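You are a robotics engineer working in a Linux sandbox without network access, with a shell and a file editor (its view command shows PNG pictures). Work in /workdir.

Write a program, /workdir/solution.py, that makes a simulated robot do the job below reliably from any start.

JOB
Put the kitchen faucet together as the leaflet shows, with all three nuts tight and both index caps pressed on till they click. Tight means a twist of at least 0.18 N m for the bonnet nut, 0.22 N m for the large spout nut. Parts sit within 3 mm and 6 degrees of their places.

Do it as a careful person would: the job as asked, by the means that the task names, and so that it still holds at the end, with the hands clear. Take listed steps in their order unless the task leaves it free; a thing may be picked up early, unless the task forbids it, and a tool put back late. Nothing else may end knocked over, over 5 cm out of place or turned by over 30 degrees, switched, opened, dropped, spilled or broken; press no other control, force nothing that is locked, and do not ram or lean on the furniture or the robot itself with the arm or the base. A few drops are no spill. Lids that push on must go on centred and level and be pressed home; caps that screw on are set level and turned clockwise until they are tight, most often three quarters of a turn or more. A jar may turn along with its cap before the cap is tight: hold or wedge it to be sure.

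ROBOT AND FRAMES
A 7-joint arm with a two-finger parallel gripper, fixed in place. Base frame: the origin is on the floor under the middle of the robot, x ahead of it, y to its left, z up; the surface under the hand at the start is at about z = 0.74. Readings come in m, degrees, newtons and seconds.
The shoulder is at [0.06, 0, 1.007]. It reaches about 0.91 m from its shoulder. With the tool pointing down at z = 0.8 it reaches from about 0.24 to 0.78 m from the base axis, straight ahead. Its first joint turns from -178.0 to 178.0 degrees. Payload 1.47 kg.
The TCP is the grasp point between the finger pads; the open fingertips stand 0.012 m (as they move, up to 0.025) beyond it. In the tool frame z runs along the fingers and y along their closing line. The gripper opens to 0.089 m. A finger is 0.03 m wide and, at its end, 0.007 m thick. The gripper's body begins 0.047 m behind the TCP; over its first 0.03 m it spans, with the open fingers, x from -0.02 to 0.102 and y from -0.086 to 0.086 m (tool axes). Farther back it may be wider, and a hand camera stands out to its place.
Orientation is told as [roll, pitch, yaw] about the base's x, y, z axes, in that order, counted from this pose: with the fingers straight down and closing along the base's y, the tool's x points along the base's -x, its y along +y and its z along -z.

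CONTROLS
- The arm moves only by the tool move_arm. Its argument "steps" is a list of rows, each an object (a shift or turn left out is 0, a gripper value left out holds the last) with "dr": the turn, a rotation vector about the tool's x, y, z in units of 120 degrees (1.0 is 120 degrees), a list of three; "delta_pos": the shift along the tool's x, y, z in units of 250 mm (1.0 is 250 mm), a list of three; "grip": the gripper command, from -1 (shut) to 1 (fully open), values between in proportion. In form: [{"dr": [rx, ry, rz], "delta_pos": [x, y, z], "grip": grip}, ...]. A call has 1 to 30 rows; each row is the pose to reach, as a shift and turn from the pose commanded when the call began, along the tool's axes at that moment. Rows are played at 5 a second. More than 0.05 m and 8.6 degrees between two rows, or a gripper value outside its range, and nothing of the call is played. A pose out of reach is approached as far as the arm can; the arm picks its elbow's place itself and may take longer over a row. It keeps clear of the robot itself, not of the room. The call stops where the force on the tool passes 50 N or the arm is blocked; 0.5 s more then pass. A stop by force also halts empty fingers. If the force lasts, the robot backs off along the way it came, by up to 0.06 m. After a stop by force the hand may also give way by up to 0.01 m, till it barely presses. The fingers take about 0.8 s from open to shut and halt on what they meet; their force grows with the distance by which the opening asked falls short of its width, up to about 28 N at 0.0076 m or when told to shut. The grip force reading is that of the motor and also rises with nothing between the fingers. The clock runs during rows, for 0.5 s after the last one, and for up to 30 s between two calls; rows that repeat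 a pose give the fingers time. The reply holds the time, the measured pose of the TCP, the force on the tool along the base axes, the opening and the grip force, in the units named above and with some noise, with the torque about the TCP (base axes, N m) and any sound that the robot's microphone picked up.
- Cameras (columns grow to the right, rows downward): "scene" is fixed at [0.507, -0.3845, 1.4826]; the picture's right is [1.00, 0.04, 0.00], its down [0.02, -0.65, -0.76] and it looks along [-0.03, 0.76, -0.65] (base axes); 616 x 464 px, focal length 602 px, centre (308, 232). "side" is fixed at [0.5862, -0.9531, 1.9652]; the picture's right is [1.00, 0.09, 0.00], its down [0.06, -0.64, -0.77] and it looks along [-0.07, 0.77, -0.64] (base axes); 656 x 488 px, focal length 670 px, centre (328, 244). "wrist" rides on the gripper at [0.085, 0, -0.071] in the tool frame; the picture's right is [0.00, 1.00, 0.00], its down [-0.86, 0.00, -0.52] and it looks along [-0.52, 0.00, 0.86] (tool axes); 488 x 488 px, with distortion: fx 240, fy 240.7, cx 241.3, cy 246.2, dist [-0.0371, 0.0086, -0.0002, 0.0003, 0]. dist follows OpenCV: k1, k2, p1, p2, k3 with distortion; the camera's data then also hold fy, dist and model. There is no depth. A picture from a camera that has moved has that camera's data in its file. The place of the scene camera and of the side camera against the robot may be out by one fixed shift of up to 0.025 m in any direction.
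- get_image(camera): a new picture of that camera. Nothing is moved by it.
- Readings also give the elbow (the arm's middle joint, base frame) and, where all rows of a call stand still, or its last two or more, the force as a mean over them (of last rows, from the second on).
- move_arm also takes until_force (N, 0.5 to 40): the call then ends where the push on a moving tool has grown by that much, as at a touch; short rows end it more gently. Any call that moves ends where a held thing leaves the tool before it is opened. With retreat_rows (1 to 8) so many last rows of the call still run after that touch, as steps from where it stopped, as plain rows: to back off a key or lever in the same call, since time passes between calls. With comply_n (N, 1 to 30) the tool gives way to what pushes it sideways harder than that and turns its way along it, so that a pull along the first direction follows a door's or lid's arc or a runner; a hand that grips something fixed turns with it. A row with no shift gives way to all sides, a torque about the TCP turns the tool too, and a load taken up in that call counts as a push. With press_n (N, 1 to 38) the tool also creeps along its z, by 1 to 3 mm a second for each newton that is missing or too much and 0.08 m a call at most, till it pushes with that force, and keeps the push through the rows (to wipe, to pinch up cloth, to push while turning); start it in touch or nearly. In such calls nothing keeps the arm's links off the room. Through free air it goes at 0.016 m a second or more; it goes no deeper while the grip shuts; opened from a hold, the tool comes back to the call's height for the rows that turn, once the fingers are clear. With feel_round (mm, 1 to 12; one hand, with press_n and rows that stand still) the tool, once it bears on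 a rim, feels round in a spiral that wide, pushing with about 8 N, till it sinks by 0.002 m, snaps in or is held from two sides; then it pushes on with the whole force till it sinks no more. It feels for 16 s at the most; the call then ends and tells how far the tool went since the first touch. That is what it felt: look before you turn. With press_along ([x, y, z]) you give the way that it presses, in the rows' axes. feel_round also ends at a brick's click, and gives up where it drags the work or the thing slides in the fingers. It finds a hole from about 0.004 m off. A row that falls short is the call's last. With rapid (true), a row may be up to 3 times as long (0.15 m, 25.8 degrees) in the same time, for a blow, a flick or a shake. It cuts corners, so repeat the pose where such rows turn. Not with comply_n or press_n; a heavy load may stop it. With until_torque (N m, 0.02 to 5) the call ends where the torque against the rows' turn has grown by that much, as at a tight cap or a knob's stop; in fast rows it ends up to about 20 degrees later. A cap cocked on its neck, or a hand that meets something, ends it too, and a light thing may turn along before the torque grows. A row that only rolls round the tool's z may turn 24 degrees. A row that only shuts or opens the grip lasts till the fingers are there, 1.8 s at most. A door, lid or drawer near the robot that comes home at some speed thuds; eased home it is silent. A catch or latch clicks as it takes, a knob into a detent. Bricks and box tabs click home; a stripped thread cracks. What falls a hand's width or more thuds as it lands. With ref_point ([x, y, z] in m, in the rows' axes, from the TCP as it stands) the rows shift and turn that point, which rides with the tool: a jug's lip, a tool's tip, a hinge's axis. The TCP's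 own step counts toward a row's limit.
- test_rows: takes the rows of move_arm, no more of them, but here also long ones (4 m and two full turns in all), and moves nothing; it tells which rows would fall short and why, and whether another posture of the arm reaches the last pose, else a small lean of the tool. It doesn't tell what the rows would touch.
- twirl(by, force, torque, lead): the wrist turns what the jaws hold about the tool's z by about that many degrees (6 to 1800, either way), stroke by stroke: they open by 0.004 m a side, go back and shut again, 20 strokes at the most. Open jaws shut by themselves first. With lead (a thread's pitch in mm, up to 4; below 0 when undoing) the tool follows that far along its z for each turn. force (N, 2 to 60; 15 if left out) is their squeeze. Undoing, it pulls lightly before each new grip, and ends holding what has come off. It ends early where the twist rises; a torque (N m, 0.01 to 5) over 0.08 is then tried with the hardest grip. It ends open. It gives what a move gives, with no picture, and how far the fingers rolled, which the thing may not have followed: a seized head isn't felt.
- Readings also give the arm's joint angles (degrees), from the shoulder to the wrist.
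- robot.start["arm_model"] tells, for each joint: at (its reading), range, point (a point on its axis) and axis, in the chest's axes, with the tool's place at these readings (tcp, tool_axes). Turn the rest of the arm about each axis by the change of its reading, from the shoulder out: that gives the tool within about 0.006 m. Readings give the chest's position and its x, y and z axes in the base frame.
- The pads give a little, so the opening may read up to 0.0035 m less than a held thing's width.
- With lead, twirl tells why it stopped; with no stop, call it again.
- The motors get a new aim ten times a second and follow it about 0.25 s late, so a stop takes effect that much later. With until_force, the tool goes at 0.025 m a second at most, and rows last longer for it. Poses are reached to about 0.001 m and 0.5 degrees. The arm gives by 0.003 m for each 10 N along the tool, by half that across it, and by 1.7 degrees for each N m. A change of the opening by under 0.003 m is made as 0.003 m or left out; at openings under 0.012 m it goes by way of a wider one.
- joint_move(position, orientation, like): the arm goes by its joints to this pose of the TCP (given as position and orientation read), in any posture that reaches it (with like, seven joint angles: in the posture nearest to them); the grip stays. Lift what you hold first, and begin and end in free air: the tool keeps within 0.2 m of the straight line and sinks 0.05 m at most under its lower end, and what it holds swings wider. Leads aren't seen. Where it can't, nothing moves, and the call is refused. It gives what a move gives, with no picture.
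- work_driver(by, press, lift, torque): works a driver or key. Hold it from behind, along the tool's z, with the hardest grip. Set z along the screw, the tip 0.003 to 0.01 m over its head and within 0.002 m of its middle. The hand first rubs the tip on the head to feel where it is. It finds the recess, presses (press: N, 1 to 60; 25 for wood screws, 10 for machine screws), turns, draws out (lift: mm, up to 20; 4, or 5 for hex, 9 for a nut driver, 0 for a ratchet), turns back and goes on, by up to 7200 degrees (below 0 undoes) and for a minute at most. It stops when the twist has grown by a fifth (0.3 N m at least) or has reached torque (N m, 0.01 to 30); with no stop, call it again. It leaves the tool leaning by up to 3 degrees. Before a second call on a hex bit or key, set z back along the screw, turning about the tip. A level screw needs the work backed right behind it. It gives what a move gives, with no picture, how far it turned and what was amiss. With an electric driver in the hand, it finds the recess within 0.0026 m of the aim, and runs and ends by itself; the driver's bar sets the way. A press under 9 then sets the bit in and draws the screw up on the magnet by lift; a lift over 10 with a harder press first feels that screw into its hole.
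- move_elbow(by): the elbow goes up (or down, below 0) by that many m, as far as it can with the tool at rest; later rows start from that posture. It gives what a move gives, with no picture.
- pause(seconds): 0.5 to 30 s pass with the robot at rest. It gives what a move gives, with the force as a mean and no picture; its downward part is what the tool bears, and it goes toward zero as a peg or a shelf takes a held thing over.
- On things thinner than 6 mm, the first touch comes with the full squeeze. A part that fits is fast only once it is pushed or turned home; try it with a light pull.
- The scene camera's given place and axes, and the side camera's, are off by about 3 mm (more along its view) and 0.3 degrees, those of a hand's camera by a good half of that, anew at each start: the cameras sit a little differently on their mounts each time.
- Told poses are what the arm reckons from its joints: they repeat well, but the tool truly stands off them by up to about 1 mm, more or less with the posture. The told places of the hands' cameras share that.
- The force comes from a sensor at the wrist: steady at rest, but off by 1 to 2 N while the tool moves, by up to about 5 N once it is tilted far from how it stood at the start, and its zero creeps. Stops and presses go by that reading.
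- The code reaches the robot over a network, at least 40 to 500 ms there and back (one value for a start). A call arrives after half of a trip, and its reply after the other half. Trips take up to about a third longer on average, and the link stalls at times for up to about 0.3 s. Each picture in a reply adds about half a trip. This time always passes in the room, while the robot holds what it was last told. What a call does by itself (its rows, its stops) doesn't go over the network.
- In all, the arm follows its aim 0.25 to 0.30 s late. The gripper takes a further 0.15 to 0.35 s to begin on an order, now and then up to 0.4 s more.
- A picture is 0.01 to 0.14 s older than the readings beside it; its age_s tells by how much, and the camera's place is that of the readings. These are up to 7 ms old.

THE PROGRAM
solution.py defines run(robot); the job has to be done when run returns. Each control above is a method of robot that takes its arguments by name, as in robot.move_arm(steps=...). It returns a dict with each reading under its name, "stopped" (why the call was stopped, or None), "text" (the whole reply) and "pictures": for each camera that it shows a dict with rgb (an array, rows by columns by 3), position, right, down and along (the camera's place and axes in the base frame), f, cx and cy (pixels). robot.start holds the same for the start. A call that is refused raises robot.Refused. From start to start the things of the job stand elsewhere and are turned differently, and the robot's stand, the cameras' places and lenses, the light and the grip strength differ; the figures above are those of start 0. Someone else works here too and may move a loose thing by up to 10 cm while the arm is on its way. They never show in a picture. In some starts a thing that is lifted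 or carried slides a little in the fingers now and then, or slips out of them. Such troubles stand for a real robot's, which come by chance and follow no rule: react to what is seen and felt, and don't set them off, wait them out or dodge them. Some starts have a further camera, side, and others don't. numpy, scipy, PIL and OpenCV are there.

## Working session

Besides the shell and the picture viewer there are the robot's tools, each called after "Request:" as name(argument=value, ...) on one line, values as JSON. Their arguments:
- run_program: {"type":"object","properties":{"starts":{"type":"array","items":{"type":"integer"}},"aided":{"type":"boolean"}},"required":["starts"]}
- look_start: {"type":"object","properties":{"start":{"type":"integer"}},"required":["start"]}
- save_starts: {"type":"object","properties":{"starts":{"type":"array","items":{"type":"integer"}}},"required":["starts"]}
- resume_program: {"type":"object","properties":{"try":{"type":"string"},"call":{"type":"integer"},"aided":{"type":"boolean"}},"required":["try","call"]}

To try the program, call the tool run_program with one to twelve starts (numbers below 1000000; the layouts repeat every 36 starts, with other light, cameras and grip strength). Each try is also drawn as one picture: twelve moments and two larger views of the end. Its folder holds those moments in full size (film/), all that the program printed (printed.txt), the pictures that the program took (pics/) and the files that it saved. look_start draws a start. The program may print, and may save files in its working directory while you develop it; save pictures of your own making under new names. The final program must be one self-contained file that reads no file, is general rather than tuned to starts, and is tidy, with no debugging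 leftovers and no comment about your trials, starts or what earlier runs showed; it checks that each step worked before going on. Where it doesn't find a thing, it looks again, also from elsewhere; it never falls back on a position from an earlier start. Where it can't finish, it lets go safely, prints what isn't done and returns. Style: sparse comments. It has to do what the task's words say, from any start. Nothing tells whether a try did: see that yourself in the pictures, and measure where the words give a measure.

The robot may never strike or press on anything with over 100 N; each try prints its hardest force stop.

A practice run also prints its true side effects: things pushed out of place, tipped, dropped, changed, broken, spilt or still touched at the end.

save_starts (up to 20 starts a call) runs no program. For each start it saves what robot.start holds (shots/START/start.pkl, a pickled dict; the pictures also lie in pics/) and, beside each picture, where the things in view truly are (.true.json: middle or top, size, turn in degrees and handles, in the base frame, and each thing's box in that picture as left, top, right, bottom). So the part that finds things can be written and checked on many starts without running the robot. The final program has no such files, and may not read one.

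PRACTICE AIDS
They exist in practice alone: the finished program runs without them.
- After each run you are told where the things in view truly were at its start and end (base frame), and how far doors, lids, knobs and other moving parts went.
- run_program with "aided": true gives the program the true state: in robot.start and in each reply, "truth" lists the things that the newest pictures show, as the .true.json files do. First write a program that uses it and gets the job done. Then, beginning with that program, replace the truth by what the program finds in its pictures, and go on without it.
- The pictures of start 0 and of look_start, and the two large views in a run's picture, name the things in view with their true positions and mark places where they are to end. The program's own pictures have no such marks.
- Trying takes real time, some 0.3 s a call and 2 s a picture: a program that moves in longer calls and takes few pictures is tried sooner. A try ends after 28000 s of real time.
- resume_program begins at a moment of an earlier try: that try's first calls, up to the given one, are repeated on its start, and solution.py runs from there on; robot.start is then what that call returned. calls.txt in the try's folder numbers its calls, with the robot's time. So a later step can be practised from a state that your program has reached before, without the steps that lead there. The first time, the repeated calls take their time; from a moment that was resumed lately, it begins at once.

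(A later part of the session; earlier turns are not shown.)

View /workdir/tmp/a.png

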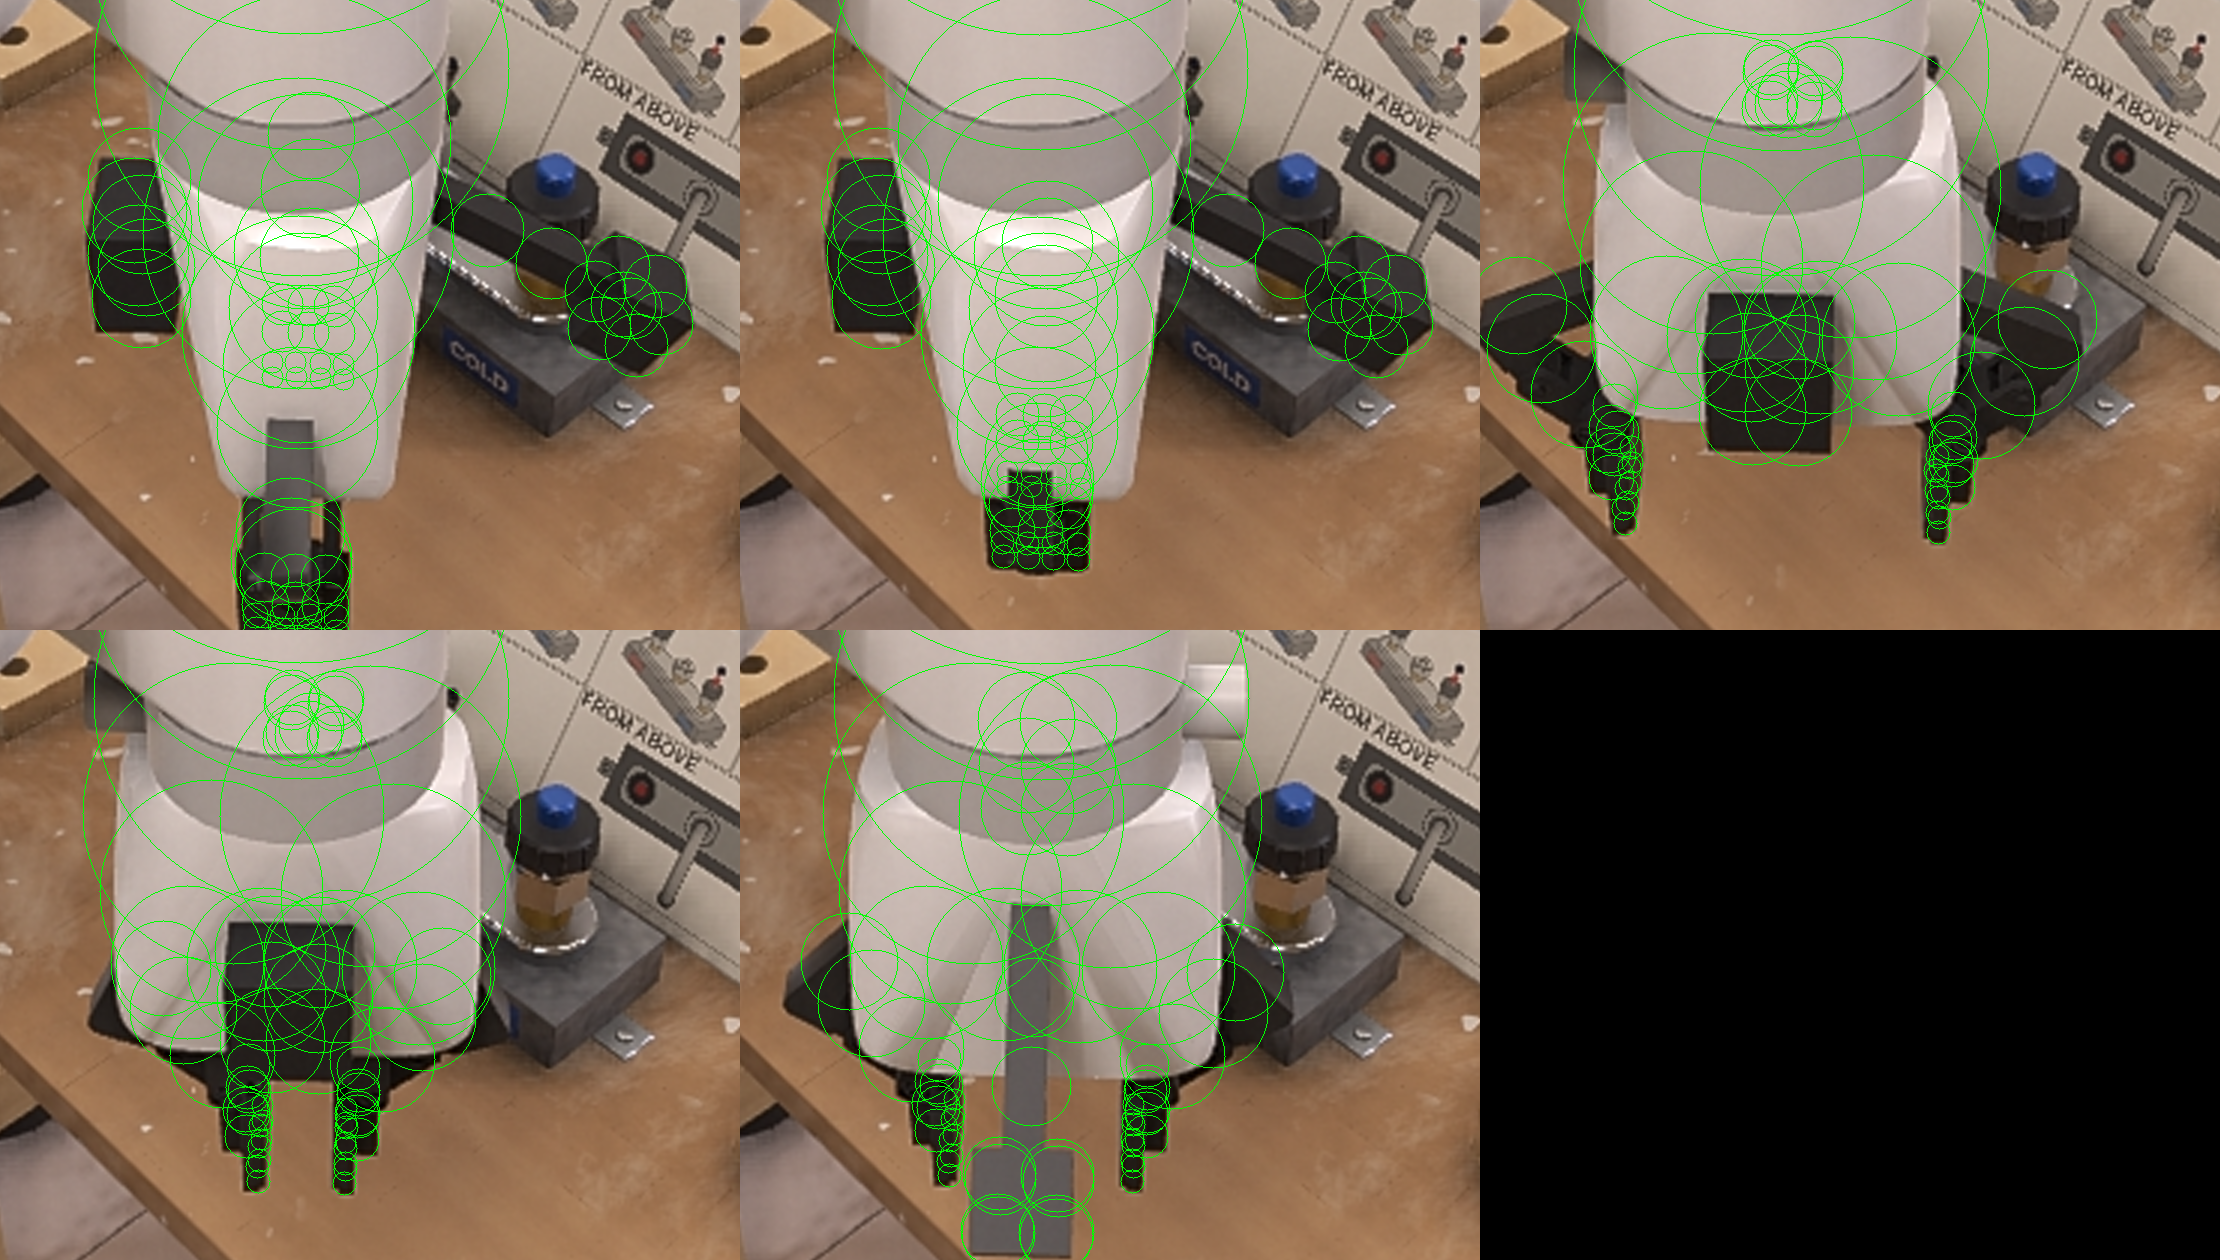

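```bash
cd /workdir && ls && wc -l src/*.py && cat build.sh && cat src/a_base.py src/b_shapes.py
```

```text
__pycache__
build.sh
core.py
d1.py
dev.py
lib0.py
m1.py
m2.py
pics
pr.sh
runs
shots
solution.py
src
start0
t1.py
t2.py
t3.py
t4.py
t5.py
t6.py
t7.py
t8.py
t9.py
tmp
tools.py
vis0.py
   84 src/a_base.py
  173 src/b_shapes.py
  192 src/c_vision.py
  148 src/d_space.py
   76 src/e_arm.py
  185 src/f_bench.py
  644 src/g_job.py
 1502 total
#!/bin/bash
cd /workdir; cat src/*.py > core.py
"""Assembles the kitchen faucet: cartridges, bushing, nuts, knobs, caps, spout."""
import copy
import itertools

import cv2
import numpy as np
from scipy.ndimage import map_coordinates, maximum_filter
from scipy.optimize import least_squares
from scipy.spatial.transform import Rotation

UP = np.array([0.0, 0.0, 1.0])
TOOL_AT_ZERO = np.diag([-1.0, 1.0, -1.0])
SHOULDER = np.array([0.06, 0.0, 1.007])
OPEN = 0.089


class Failed(Exception):
    """A step didn't work; it may be tried again."""


def unit(v):
    return v / np.linalg.norm(v, axis=-1, keepdims=True)


def spin(axis, degrees):
    return Rotation.from_rotvec(np.multiply.outer(degrees, axis), degrees=True).as_matrix()


def heading(v):
    return np.degrees(np.arctan2(v[..., 1], v[..., 0]))


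def wrap(degrees, period=360):
    return (degrees + period / 2) % period - period / 2


def lean(axis):
    return np.degrees(np.arccos(np.clip(axis[2], -1, 1)))


def ring(radius, z=0.0, n=36):
    a = np.arange(n) * 2 * np.pi / n
    return np.c_[radius * np.cos(a), radius * np.sin(a), np.full(n, z)]


def hand_axes(azimuth, tilt):
    """Tool axes with the camera toward the azimuth and the fingers tilted the same way."""
    return spin(UP, azimuth) @ np.diag([1.0, -1.0, -1.0]) @ spin([0, 1, 0], tilt)


def tip_reach(width):
    """How far the fingertips stand beyond the TCP."""
    return np.sqrt(0.055 ** 2 - (width / 2 - 0.009) ** 2) - 0.030


class Frame:
    def __init__(self, p, R=np.eye(3)):
        self.p, self.R = np.array(p, float), np.array(R, float)

    def out(self, points):
        return np.asarray(points) @ self.R.T + self.p

    def into(self, points):
        return (np.asarray(points) - self.p) @ self.R

    def __matmul__(self, other):
        return Frame(self.out(other.p), self.R @ other.R)

    def inverse(self):
        return Frame(-self.p @ self.R, self.R.T)

    def shifted(self, by):
        return Frame(self.p + by, self.R)

    def turned(self, rotation, about):
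        return Frame(about + rotation @ (self.p - about), rotation @ self.R)

    @property
    def axis(self):
        return self.R[:, 2]

    @property
    def yaw(self):
        return heading(self.R[:, 0])


# ---------------------------------------------------------------- shapes
# outline(eye) gives the edges seen from a point, as points and steps along them.

def line(a, b, spacing):
    a, b = np.array(a, float), np.array(b, float)
    n = int(np.linalg.norm(b - a) / spacing) + 1
    return np.c_[a + np.outer((np.arange(n) + 0.5) / n, b - a), np.tile((b - a) / n, (n, 1))]


def circle(radius, z):
    n = int(np.clip(radius * 2200, 14, 42))
    points = ring(radius, z, n)
    return np.c_[points, np.cross(UP, points) * 2 * np.pi / n]


class Turned:
    """A part built of layers (top, radius) about its z axis, with its middle at the origin."""

    def __init__(self, name, colour, layers, band, holes=(0, 0), hexagon=False, side_lean=90):
        self.name, self.colour, self.hexagon, self.side_lean = name, colour, hexagon, side_lean
        self.hue = colour if colour in ('red', 'blue') else 'metal'
        self.height = layers[-1][0]
        self.levels = np.array([0] + [top for top, _ in layers]) - self.height / 2
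        self.radii = np.array([radius for _, radius in layers])
        self.radius = self.radii.max() * (1.155 if hexagon else 1)
        self.band, self.band_level = band, self.levels[band:band + 2].mean() * (self.hue != 'metal')
        rims = [circle(r, z) for r, z in zip(holes, self.levels[[0, -1]]) if r]
        for k, radius in enumerate(self.radii):
            for z, beyond in ((self.levels[k], k - 1), (self.levels[k + 1], k + 1)):
                if hexagon and k == 0:
                    corners = ring(self.radius, z, 12)[1::2]
                    rims += [line(a, b, 0.004) for a, b in zip(corners, np.roll(corners, 1, 0))]
                elif not 0 <= beyond < len(layers) or self.radii[beyond] < radius - 0.0005:
                    rims.append(circle(radius, z))
        self.rims = np.concatenate(rims)

    def contains(self, points):
        layer = np.searchsorted(self.levels, points[..., 2])
        out = np.hypot(points[..., 0], points[..., 1])
        if self.hexagon:
            out = np.where(layer == 1, (points @ ring(1, 0, 6).T).max(-1), out)
        return out < np.r_[0, self.radii - 0.0002, 0][layer]

    def shown(self, points, eye):
        steps = np.array([1, 2, 4, 7, 11, 16, 22, 29, 37, 46])[:, None] * 0.001
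        return ~self.contains(points[:, None] + unit(eye - points)[:, None] * steps).any(1)

    def outline(self, eye):
        edges, away = [self.rims], np.hypot(*eye[:2])
        for k, radius in enumerate(self.radii):
            if self.hexagon and k == 0:
                feet = ring(self.radius, 0, 12)[1::2]
            elif away > radius:
                feet = spin(UP, heading(eye) + np.degrees(np.arccos(radius / away)) * np.array([1, -1]))[:, :, 0] * radius
            else:
                continue
            edges += [line(foot + UP * self.levels[k], foot + UP * self.levels[k + 1], 0.004) for foot in feet]
        edges = np.concatenate(edges)
        return edges[self.shown(edges[:, :3], eye)]

    def skin(self, eye):
        """Visible points on the surfaces that bear the part's colour."""
        k = self.band
        radius, low, high = self.radii[k], self.levels[k], self.levels[k + 1]
        if self.colour == 'metal':
            points = [ring(0.93 * radius, -self.height / 2, 12), ring(0.8 * radius, self.height / 2, 12)]
        else:
            points = [ring(0.75 * radius, self.height / 2 if self.radii[-1] > 0.75 * radius else high, 12),
                      ring(0.85 * radius, low, 12), ring(radius, (low + high) / 2, 12)]
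        points = np.concatenate(points)
        return points[self.shown(points, eye)]

    def solids(self, frame):
        middles, halves = (self.levels[1:] + self.levels[:-1]) / 2, np.diff(self.levels) / 2
        return [Solid(frame @ Frame(UP * z), r * self.radius / self.radii.max(), h)
                for z, r, h in zip(middles, self.radii, halves)]

    def balls(self):
        scale = self.radius / self.radii.max()
        return np.concatenate([np.c_[ring(r * scale - 0.002, z, 8), np.full(8, 0.003)]
                               for k, r in enumerate(self.radii) for z in self.levels[k:k + 2] + [0.002, -0.002]])

    def drop(self, R):
        """Height of the middle over the lowest point."""
        return -(self.rims[:, :3] @ R[2]).min()


class Block:
    """A box with its origin in the middle of its top."""

    def __init__(self, length, width, height, holes=()):
        self.half, self.holes = np.array([length, width, height]) / 2, holes

    def outline(self, eye):
        corners = np.array([[1, 1, 0], [-1, 1, 0], [-1, -1, 0], [1, -1, 0]]) * self.half
        edges = [line(a, b, 0.007) for a, b in zip(corners, np.roll(corners, 1, 0))]
        return np.concatenate(edges + [circle(r, 0) + [x, y, 0, 0, 0, 0] for x, y, r in self.holes])

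    def solids(self, frame):
        return [Solid(frame @ Frame(-UP * self.half[2]), *self.half)]


class Deck:
    """The faucet's base: origin on top of the middle port, x toward COLD, y toward the back."""
    ports = {'hot': (-0.1016, 0.0141, 0.010), 'middle': (0.0, 0.018, 0.0139), 'cold': (0.1016, 0.0141, 0.010)}
    height = 0.078

    def outline(self, eye):
        return np.concatenate([circle(r, 0) + [x, 0, 0, 0, 0, 0] for x, *radii in self.ports.values() for r in radii])

    def solids(self, frame):
        base = [Solid(frame @ Frame([0, 0, -0.0605]), 0.15, 0.045, 0.0175),
                Solid(frame @ Frame([0, 0, -0.04]), 0.13, 0.028, 0.006),
                Solid(frame @ Frame([0, 0, -0.076]), 0.172, 0.011, 0.003)]
        return base + [Solid(frame @ Frame([x, 0, -0.02]), r, 0.02) for x, r, _ in self.ports.values()]


class Leaflet:
    """The leaning card: origin on the table in the middle of its lower edge."""
    half_width, length, slope = 0.21, 0.318, 57.0

    def outline(self, eye):
        top = spin([1, 0, 0], self.slope) @ [0, self.length, 0]
        side = np.array([self.half_width, 0, 0])
        return np.concatenate([line(-side, side, 0.012), line(top - side, top + side, 0.012),
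                               line(side, top + side, 0.008), line(-side, top - side, 0.008)])

    def solids(self, frame):
        sheet = frame @ Frame([0, 0, 0], spin([1, 0, 0], self.slope))
        return [Solid(sheet @ Frame([0, self.length / 2, 0]), self.half_width, self.length / 2, 0.003),
                Solid(frame @ Frame([0, 0.095, 0]), self.half_width, 0.095, 0.002)]


class Spout:
    """The gooseneck: origin under its flange, z up the riser, nozzle toward -y."""
    name, tube, bend, riser, foot, flange = 'spout', 0.0099, 0.055, 0.1175, 0.034, 0.015

    def __init__(self):
        arc = np.linspace(0, np.pi, 22)[1:]
        self.spine = np.r_[np.outer(np.linspace(0.008, self.riser, 15), UP),
                           np.c_[0 * arc, self.bend * (np.cos(arc) - 1), self.riser + self.bend * np.sin(arc)],
                           np.c_[np.zeros(4), np.full(4, -2 * self.bend), self.riser - 0.008 * np.arange(1, 5)]]

    def outline(self, eye):
        steps = np.gradient(self.spine, axis=0)
        out = unit(np.cross(steps, self.spine - eye)) * self.tube
        rim = circle(self.flange, 0.003)
        return np.r_[np.c_[self.spine + out, steps], np.c_[self.spine - out, steps], rim[rim[:, :2] @ eye[:2] > -0.0005]]

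    def solids(self, frame):
        knots = self.spine[[0, 14, 18, 22, 25, 28, 32, 35, 39]]
        return [Solid(frame @ Frame((a + b) / 2, spin([1, 0, 0], np.degrees(np.arctan2(a[1] - b[1], b[2] - a[2])))),
                      0.012, np.linalg.norm(b - a) / 2 + 0.004) for a, b in zip(knots, knots[1:])]

    def balls(self):
        return np.r_[np.c_[self.spine[::2], np.full(20, 0.013)], [[0, 0, 0.004, 0.016], [0, 0, -0.025, 0.011]]]


CARTRIDGE = [(0.027, 0.0088), (0.0355, 0.0129), (0.074, 0.004)]
CAP = [(0.0125, 0.0096), (0.014, 0.0083)]
HOT_CARTRIDGE = Turned('hot cartridge', 'red', CARTRIDGE, 1, side_lean=81)
COLD_CARTRIDGE = Turned('cold cartridge', 'blue', CARTRIDGE, 1, side_lean=81)
BUSHING = Turned('bushing', 'white', [(0.022, 0.013), (0.032, 0.0169)], 1, (0.0102, 0.0102), side_lean=80)
BONNET_NUT = Turned('bonnet nut', 'metal', [(0.0215, 0.0185), (0.024, 0.0184)], 0, (0.0145, 0.0051), True)
LARGE_NUT = Turned('large nut', 'metal', [(0.0195, 0.0225), (0.022, 0.0223)], 0, (0.0185, 0.0112), True)
KNOB = Turned('knob', 'black', [(0.0215, 0.023), (0.024, 0.0215)], 0, (0.0041, 0.0041))
HOT_CAP = Turned('hot cap', 'red', CAP, 0, (0.004, 0))
COLD_CAP = Turned('cold cap', 'blue', CAP, 0, (0.004, 0))
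DECK, LEAFLET, SPOUT = Deck(), Leaflet(), Spout()
SPOUT_STAND = Block(0.07, 0.07, 0.038, [(0.028, 0.028, 0.003), (-0.028, -0.028, 0.003)])
RACK = Block(0.06, 0.12, 0.025, [(0, 0.03, 0.01), (0, -0.03, 0.01)])
```

```bash
cd /workdir && cat src/c_vision.py src/d_space.py
```

```text
# ---------------------------------------------------------------- pictures

class View:
    def __init__(self, picture, tool=None, width=OPEN):
        self.told = Frame(picture['position'], Rotation.from_matrix(
            np.c_[picture['right'], picture['down'], picture['along']]).as_matrix())
        self.camera = self.told
        self.focal = np.array([picture['f'], picture.get('fy', picture['f'])])
        self.centre = np.array([picture['cx'], picture['cy']])
        self.lens = picture.get('dist', np.zeros(5))
        self.image = cv2.GaussianBlur(picture['rgb'].astype('f4'), (0, 0), 0.7)
        self.slope = np.stack([cv2.Sobel(self.image, -1, 1, 0), cv2.Sobel(self.image, -1, 0, 1)], -1) / 8
        self.clear = np.zeros(self.image.shape[:2], np.uint8)
        self.clear[4:-4, 4:-4] = 1
        if tool is not None:
            self.hide_hand(tool, width)

    def hide_hand(self, tool, width):
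        self.clear[404:] = 0
        sections = [(0.0155, 0.008, 0), (0.0155, 0.014, 0.016), (0.019, 0.028, 0.045), (0.019, 0.048, 0.08)]
        for side in (1, -1):
            corners = np.array([[x * half, side * (width / 2 + y), tip_reach(width) - back]
                                for half, thick, back in sections for x in (1, -1) for y in (-0.0008, thick)])
            self.hide(tool.out(corners))

    def hide(self, points):
        points = points[self.camera.into(points)[:, 2] > 0.01]
        if len(points) > 2:
            cv2.fillConvexPoly(self.clear, cv2.convexHull(self.pixels(points).clip(-3000, 3000).astype('i4')), 0)

    def correct(self, mount):
        self.camera = self.told @ mount

    def pixels(self, points):
        q = self.camera.into(points)
        depth = np.maximum(q[..., 2], 1e-3)
        x, y = q[..., 0] / depth, q[..., 1] / depth
        r = np.minimum(x * x + y * y, 3.0)
        k1, k2, p1, p2, k3 = self.lens
        gain = 1 + r * (k1 + r * (k2 + r * k3))
        return np.stack([x * gain + 2 * p1 * x * y + p2 * (r + 2 * x * x),
                         y * gain + p1 * (r + 2 * y * y) + 2 * p2 * x * y], -1) * self.focal + self.centre

    def at(self, layer, pixels):
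        columns = np.rint(pixels[..., 0]).clip(0, layer.shape[1] - 1).astype(int)
        rows = np.rint(pixels[..., 1]).clip(0, layer.shape[0] - 1).astype(int)
        return layer[rows, columns]

    def sees(self, points):
        return self.at(self.clear, self.pixels(points)) > 0

    def edges(self, shape, frame):
        """The shape's visible edge points: own coordinates, pixels, normals and lengths in the picture."""
        edges = shape.outline(frame.into(self.camera.p))
        edges = edges[self.sees(frame.out(edges[:, :3]))]
        pixels = self.pixels(frame.out(edges[:, :3]))
        steps = (self.pixels(frame.out(edges[:, :3] + edges[:, 3:] / 10)) - pixels) * 10
        lengths = np.linalg.norm(steps, axis=1) + 1e-9
        return edges[:, :3], pixels, steps[:, ::-1] * [1, -1] / lengths[:, None], lengths

    def edginess(self, pixels, normals):
        slope = self.at(self.slope, pixels)
        across = slope[..., 0] * normals[:, :1] + slope[..., 1] * normals[:, 1:]
        along = slope[..., 1] * normals[:, :1] - slope[..., 0] * normals[:, 1:]
        return np.tanh(np.maximum(np.linalg.norm(across, axis=-1) - np.linalg.norm(along, axis=-1), 0) / 15)

    def snap(self, pixels, normals, reach):
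        """Where the nearest strong edge crosses each normal, and how much to trust it."""
        offsets = np.arange(-reach - 0.5, reach + 0.6, 0.25)
        grid = (pixels[:, None] + normals[:, None] * offsets[:, None]).astype('f4')
        profile = cv2.remap(self.image, grid[..., 0], grid[..., 1], cv2.INTER_LINEAR)
        change, offsets = np.linalg.norm(profile[:, 4:] - profile[:, :-4], axis=2), offsets[2:-2]
        best = (np.sqrt(change) * np.exp(-0.3 * (offsets / reach) ** 2)).argmax(1)
        peak = change[np.arange(len(best)), best]
        mass = np.maximum(change - 0.7 * peak[:, None], 0) * (np.abs(offsets - offsets[best, None]) < 1.3)
        found = pixels + normals * ((mass @ offsets) / (mass.sum(1) + 1e-9))[:, None]
        return found, np.clip((peak - 5) / 20, 0, 1)


def nudged(frame, step):
    return Frame(frame.p + step[:3], Rotation.from_rotvec(step[3:]).as_matrix() @ frame.R)


def edge_misfit(shape, frame, views, reach):
    """Matches the outline to the pictures; the result gives the misses for any nearby frame."""
    matches = []
    for view in views:
        points, pixels, normals, lengths = view.edges(shape, frame)
        if len(points):
            found, trust = view.snap(pixels, normals, reach)
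            matches.append((view, points, found, normals * (trust * np.sqrt(np.minimum(lengths / 2, 1)))[:, None]))
    return lambda trial: np.concatenate([[]] + [((view.pixels(trial.out(points)) - found) * normals).sum(1)
                                                for view, points, found, normals in matches])


def refine(shape, frame, views, freedom, reaches=(3, 2, 1.5)):
    """Fits the outline; freedom holds the shifts and turns allowed, each row of its likely size."""
    freedom, total = np.array(freedom), np.zeros(len(freedom))
    start = frame
    for reach in reaches:
        misfit = edge_misfit(shape, frame, views, reach)
        misses = misfit(frame)
        slopes = np.array([misfit(nudged(frame, row / 100)) - misses for row in freedom]).T * 100
        step = np.zeros(len(freedom))
        for _ in range(4):
            weights = 1 / (1 + ((misses + slopes @ step) / (0.3 * reach)) ** 2)
            normal = slopes.T @ (slopes * weights[:, None]) + np.eye(len(freedom))
            step = -np.linalg.solve(normal, slopes.T @ (misses * weights) + total)
        total += step
        frame = nudged(start, total @ freedom)
    return frame


def agreement(shape, frame, views, shifts=np.zeros((1, 3))):
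    """The share of the outline that lies on edges in the pictures, for each shift of the shape."""
    found, whole = np.zeros(len(shifts)), 1e-9
    for view in views:
        points, pixels, normals, lengths = view.edges(shape, frame)
        if len(points) > 8:
            middle = frame.out(points.mean(0))
            moves = view.pixels(middle + shifts) - view.pixels(middle)
            found += view.edginess(pixels + moves[:, None], normals) @ lengths
            whole += lengths.sum()
    return found / whole


def grid(half, step):
    ticks = np.arange(-half, half + step / 2, step)
    return np.array([(x, y, 0) for y in ticks for x in ticks])


def search(shape, frames, views, half, step):
    """The best of the frames, each slid about on the level."""
    shifts = grid(half, step)
    scores = np.array([agreement(shape, frame, views, shifts) for frame in frames])
    k, j = np.unravel_index(scores.argmax(), scores.shape)
    return frames[k].shifted(shifts[j])


def freedoms(x=0.0, y=0.0, z=0.0, roll=0.0, pitch=0.0, yaw=0.0):
    sizes = np.r_[x, y, z, np.radians([roll, pitch, yaw])]
    return np.diag(sizes)[sizes > 0]


def brass_triples(view, level):
    """Likely places of three brass ports in a row on a grey base, the best first."""
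    log = np.log(cv2.GaussianBlur(view.image, (0, 0), 0.7) + 8)
    redness, yellowness = log[..., 0] - log[..., 1], log[..., 1] - log[..., 2]
    step = 0.004
    ticks = np.arange(-1, 1, step)
    x, y = np.meshgrid(ticks, ticks)

    def from_above(layer, z):
        pixels = view.pixels(np.stack([x, y, np.full_like(x, z)], -1)).astype('f4')
        return cv2.GaussianBlur(cv2.remap(layer, pixels[..., 0], pixels[..., 1], cv2.INTER_LINEAR), (0, 0), 1.5)

    def sample(layer, points):
        return map_coordinates(layer, np.moveaxis((points[..., ::-1] + 1) / step, -1, 0), order=1)

    brass = from_above(np.clip(yellowness - 2 * np.maximum(redness - 0.3, 0), 0, 1.2), level - 0.015)
    brass -= cv2.GaussianBlur(brass, (0, 0), 7)
    grey = from_above(np.clip(0.6 - np.hypot(redness, yellowness), 0, 1), level - 0.038)
    yaws = np.arange(0, 180, 2)
    along = spin(UP, yaws)[:, None, :2, 0]
    triples = []
    for row, column in np.argwhere((brass == maximum_filter(brass, 7)) & (brass > 0.08)):
        middle = ticks[[column, row]]
        scores = (sample(brass, middle + along * np.c_[[x for x, _, _ in DECK.ports.values()]]).min(1)
                  * sample(grey, middle + along * np.c_[[-0.06, -0.045, 0.045, 0.06]]).mean(1))
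        triples.append((scores.max(), Frame(np.r_[middle, level], spin(UP, yaws[scores.argmax()]))))
    return sorted(triples, key=lambda triple: -triple[0])


def calibrate(deck, views, mount):
    """Fits the ports and the hand camera's seat on its mount together."""
    sizes = np.r_[0.02, 0.02, 0.01, 0.1, [0.002] * 3, [0.004] * 3]
    start, step = deck, np.r_[np.zeros(4), mount.p, Rotation.from_matrix(mount.R).as_rotvec()] / sizes

    def apply(step):
        change = step * sizes
        seat = nudged(Frame(np.zeros(3)), change[4:])
        for view in views:
            view.correct(seat)
        return nudged(start, np.r_[change[:3], 0, 0, change[3]]), seat

    for reach in (5, 4, 3, 2, 1.5, 1.5):
        misfit = edge_misfit(DECK, apply(step)[0], views, reach)
        step = least_squares(lambda s: np.r_[misfit(apply(s)[0]), s / 2], step, loss='soft_l1',
                             f_scale=0.25 * reach, max_nfev=8).x
    return apply(step)


# ---------------------------------------------------------------- free space
# A hand pose for planning is (x, y, z, azimuth, tilt); the closing line stays level.

def pose_of(point, azimuth, tilt):
    radial = heading(point - SHOULDER)
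    return np.r_[point, radial + wrap(azimuth - radial), tilt]


def tool_at(pose):
    return Frame(pose[:3], hand_axes(pose[3], pose[4]))


def moved(pose, by):
    return pose + np.r_[by, 0, 0]


def between(a, b, step=0.008, angle=3.0):
    span = max(np.linalg.norm((b - a)[:3]) / step, np.abs(b - a)[3:].sum() / angle)
    return np.linspace(a, b, int(span) + 2)


def hand_balls(width):
    """The gripper, its camera and the flange as rows of x, y, z, radius."""
    tip, half = tip_reach(width), width / 2
    side = [(x, half + 0.0035, tip - z, 0.0038) for x in (-0.0117, -0.004, 0.004, 0.0117) for z in (0.0035, 0.011)]
    side += [(x, half + 0.007, tip - z, 0.007) for x in (-0.0085, 0, 0.0085) for z in (0.022, 0.035)]
    side += [(0, half + 0.014, tip - 0.05, 0.016), (0, half + 0.025, tip - 0.07, 0.016), (0, half + 0.03, tip - 0.088, 0.014),
             (0, 0.033, -0.066, 0.022), (0, 0.011, -0.066, 0.022), (0, 0.025, -0.095, 0.031), (0, 0.018, -0.125, 0.04)]
    side += [(-0.044, 0.006, z, 0.014) for z in (-0.086, -0.103, -0.12)]
    side += [(x, 0.007, z, 0.009) for x, z in ((0.0825, -0.08), (0.0935, -0.0735), (0.099, -0.083), (0.088, -0.09))]
    middle = [(0, 0, -0.165, 0.052), (0, 0, -0.205, 0.05), (0, 0, -0.25, 0.058), (0.068, 0, -0.098, 0.01), (0.05, 0, -0.11, 0.01)]
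    return np.r_[side, np.array(side) * [1, -1, 1, 1], middle]


def elbow_and_wrist(poses):
    """Where the arm's joints lie with the elbow up, and how far the wrist is from the shoulder."""
    upper, fore = 0.2976, 0.3511
    along = hand_axes(poses[:, 3], poses[:, 4])[:, :, 2]
    flange = poses[:, :3] - 0.247 * along
    inward = SHOULDER - flange
    wrist = flange + 0.076 * unit(inward - (inward * along).sum(1)[:, None] * along)
    stretch = np.linalg.norm(wrist - SHOULDER, axis=1)[:, None]
    out = (wrist - SHOULDER) / stretch
    ahead = (stretch ** 2 + upper ** 2 - fore ** 2) / (2 * stretch)
    rise = np.sqrt(np.maximum(upper ** 2 - ahead ** 2, 0))
    return SHOULDER + ahead * out + rise * unit(UP - out[:, 2:] * out), wrist, stretch[:, 0]


def within_reach(poses, spare):
    """Whether the arm takes the poses neither stretched out nor with a straight or flipped wrist."""
    elbow, wrist, stretch = elbow_and_wrist(poses)
    fingers, forearm = hand_axes(poses[:, 3], poses[:, 4])[:, :, 2], unit(wrist - elbow)
    side = unit(np.cross(UP, wrist - SHOULDER))
    under = unit(np.cross(side, forearm) - 0.227 * forearm)
    down, aside = (fingers * under).sum(1), np.abs((fingers * side).sum(1))
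    bent = (np.hypot(down, aside) > 0.2 + 0.08 * spare) & (down > (0.15 * spare - 0.55) * aside)
    swing = np.abs(poses[:, 3] - heading(poses[:, :3] - SHOULDER))
    return bent & (swing < 145 - 10 * spare) & (stretch > 0.22) & (stretch < 0.642 - 0.005 * spare)


class Solid:
    """A box, or with two half sizes a cylinder, about the origin of a frame."""

    def __init__(self, frame, *half):
        self.frame, self.half = frame, np.array(half)
        self.top = self.corners()[:, 2].max()

    def distance(self, points):
        q = np.abs(self.frame.into(points))
        if len(self.half) == 2:
            q = np.stack([np.hypot(q[..., 0], q[..., 1]), q[..., 2]], -1)
        q -= self.half
        return np.linalg.norm(np.maximum(q, 0), axis=-1) + np.minimum(q.max(-1), 0)

    def corners(self):
        if len(self.half) == 2:
            return self.frame.out(np.r_[ring(*self.half, 12), -ring(*self.half, 12)])
        return self.frame.out(list(itertools.product((1, -1), repeat=3)) * self.half)


class Space:
    """Room for the hand at one opening, with what it carries, among solids."""

    def __init__(self, solids, width, load=None, floor=-1.0):
        self.solids, self.floor = solids, floor
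        self.balls = hand_balls(width) if load is None else np.r_[hand_balls(width), load]

    def clearance(self, poses, spare=1):
        """The least gap at each pose, up to 0.03; -1 where the arm can't take the pose."""
        poses = np.atleast_2d(poses)
        axes = hand_axes(poses[:, 3], poses[:, 4])
        hand = poses[:, None, :3] + self.balls[:, :3] @ axes.transpose(0, 2, 1)
        elbow, wrist, _ = elbow_and_wrist(poses)
        forearm = wrist[:, None] + np.c_[[0, 0.2, 0.4]] * (elbow - wrist)[:, None]
        centres, radii = np.concatenate([hand, forearm], 1), np.r_[self.balls[:, 3], 0.068, 0.06, 0.06]
        lows = centres[..., 2] - radii
        gaps = np.where(within_reach(poses, spare) & (lows.min(1) > self.floor), 0.03, -1.0)
        for solid in self.solids:
            near = (gaps > -1) & (lows.min(1) < solid.top + 0.03)
            if near.any():
                low = lows[near].min(0) < solid.top + 0.03
                gaps[near] = np.minimum(gaps[near], (solid.distance(centres[near][:, low]) - radii[low]).min(1))
        return gaps

    def lowest(self, pose):
        return (tool_at(pose).out(self.balls[:, :3])[:, 2] - self.balls[:, 3]).min()

    def least(self, *poses):
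        """The least gap along straight moves through the poses."""
        return self.clearance(np.concatenate([between(a, b) for a, b in zip(poses, poses[1:])])).min()

    def route(self, start, goal, rng, margin=0.018):
        """Poses to pass on the way to the goal, found by growing a tree from each end."""
        ends = np.array([start, goal])
        allowed = np.clip(self.clearance(ends, 0) - 0.002, -0.005, margin)

        def free(a, b):
            poses = between(a, b, 0.015, 5.0)
            away = np.linalg.norm(poses[:, None, :3] - ends[:, :3], axis=2)
            return (self.clearance(poses, 0) >= np.minimum((allowed + 0.2 * away).min(1), margin)).all()

        if free(start, goal):
            return [goal]
        weights = np.array([1, 1, 1, 0.002, 0.003])
        trees = [[[start]], [[goal]]]
        for attempt in range(900):
            point = start[:3] + rng.uniform(-0.1, 1.1) * (goal - start)[:3] + rng.normal(0, 0.03 + attempt / 4000, 3)
            point[2] = rng.uniform(ends[:, 2].min(), min(ends[:, 2].max() + 0.04 + attempt / 400, 1.2))
            turn = start[3:] + rng.uniform(0, 1, 2) * (goal - start)[3:] + rng.normal(0, min(attempt / 4, 30), 2)
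            via = np.r_[point, turn[0], np.clip(turn[1], -50, 62)]
            if self.clearance(via)[0] < margin:
                continue
            grown = []
            for tree in trees:
                nearest = min(tree, key=lambda path: np.linalg.norm((path[-1] - via) * weights))
                if free(nearest[-1], via):
                    tree.append(nearest + [via])
                    grown.append(tree[-1])
            if len(grown) == 2:
                rest, path = grown[0][1:] + grown[1][-2::-1], [start]
                while rest:
                    k = next((k for k in range(len(rest) - 1, 0, -1) if free(path[-1], rest[k])), 0)
                    path.append(rest[k])
                    rest = rest[k + 1:]
                return path[1:]
        raise Failed('no free way for the hand')
```

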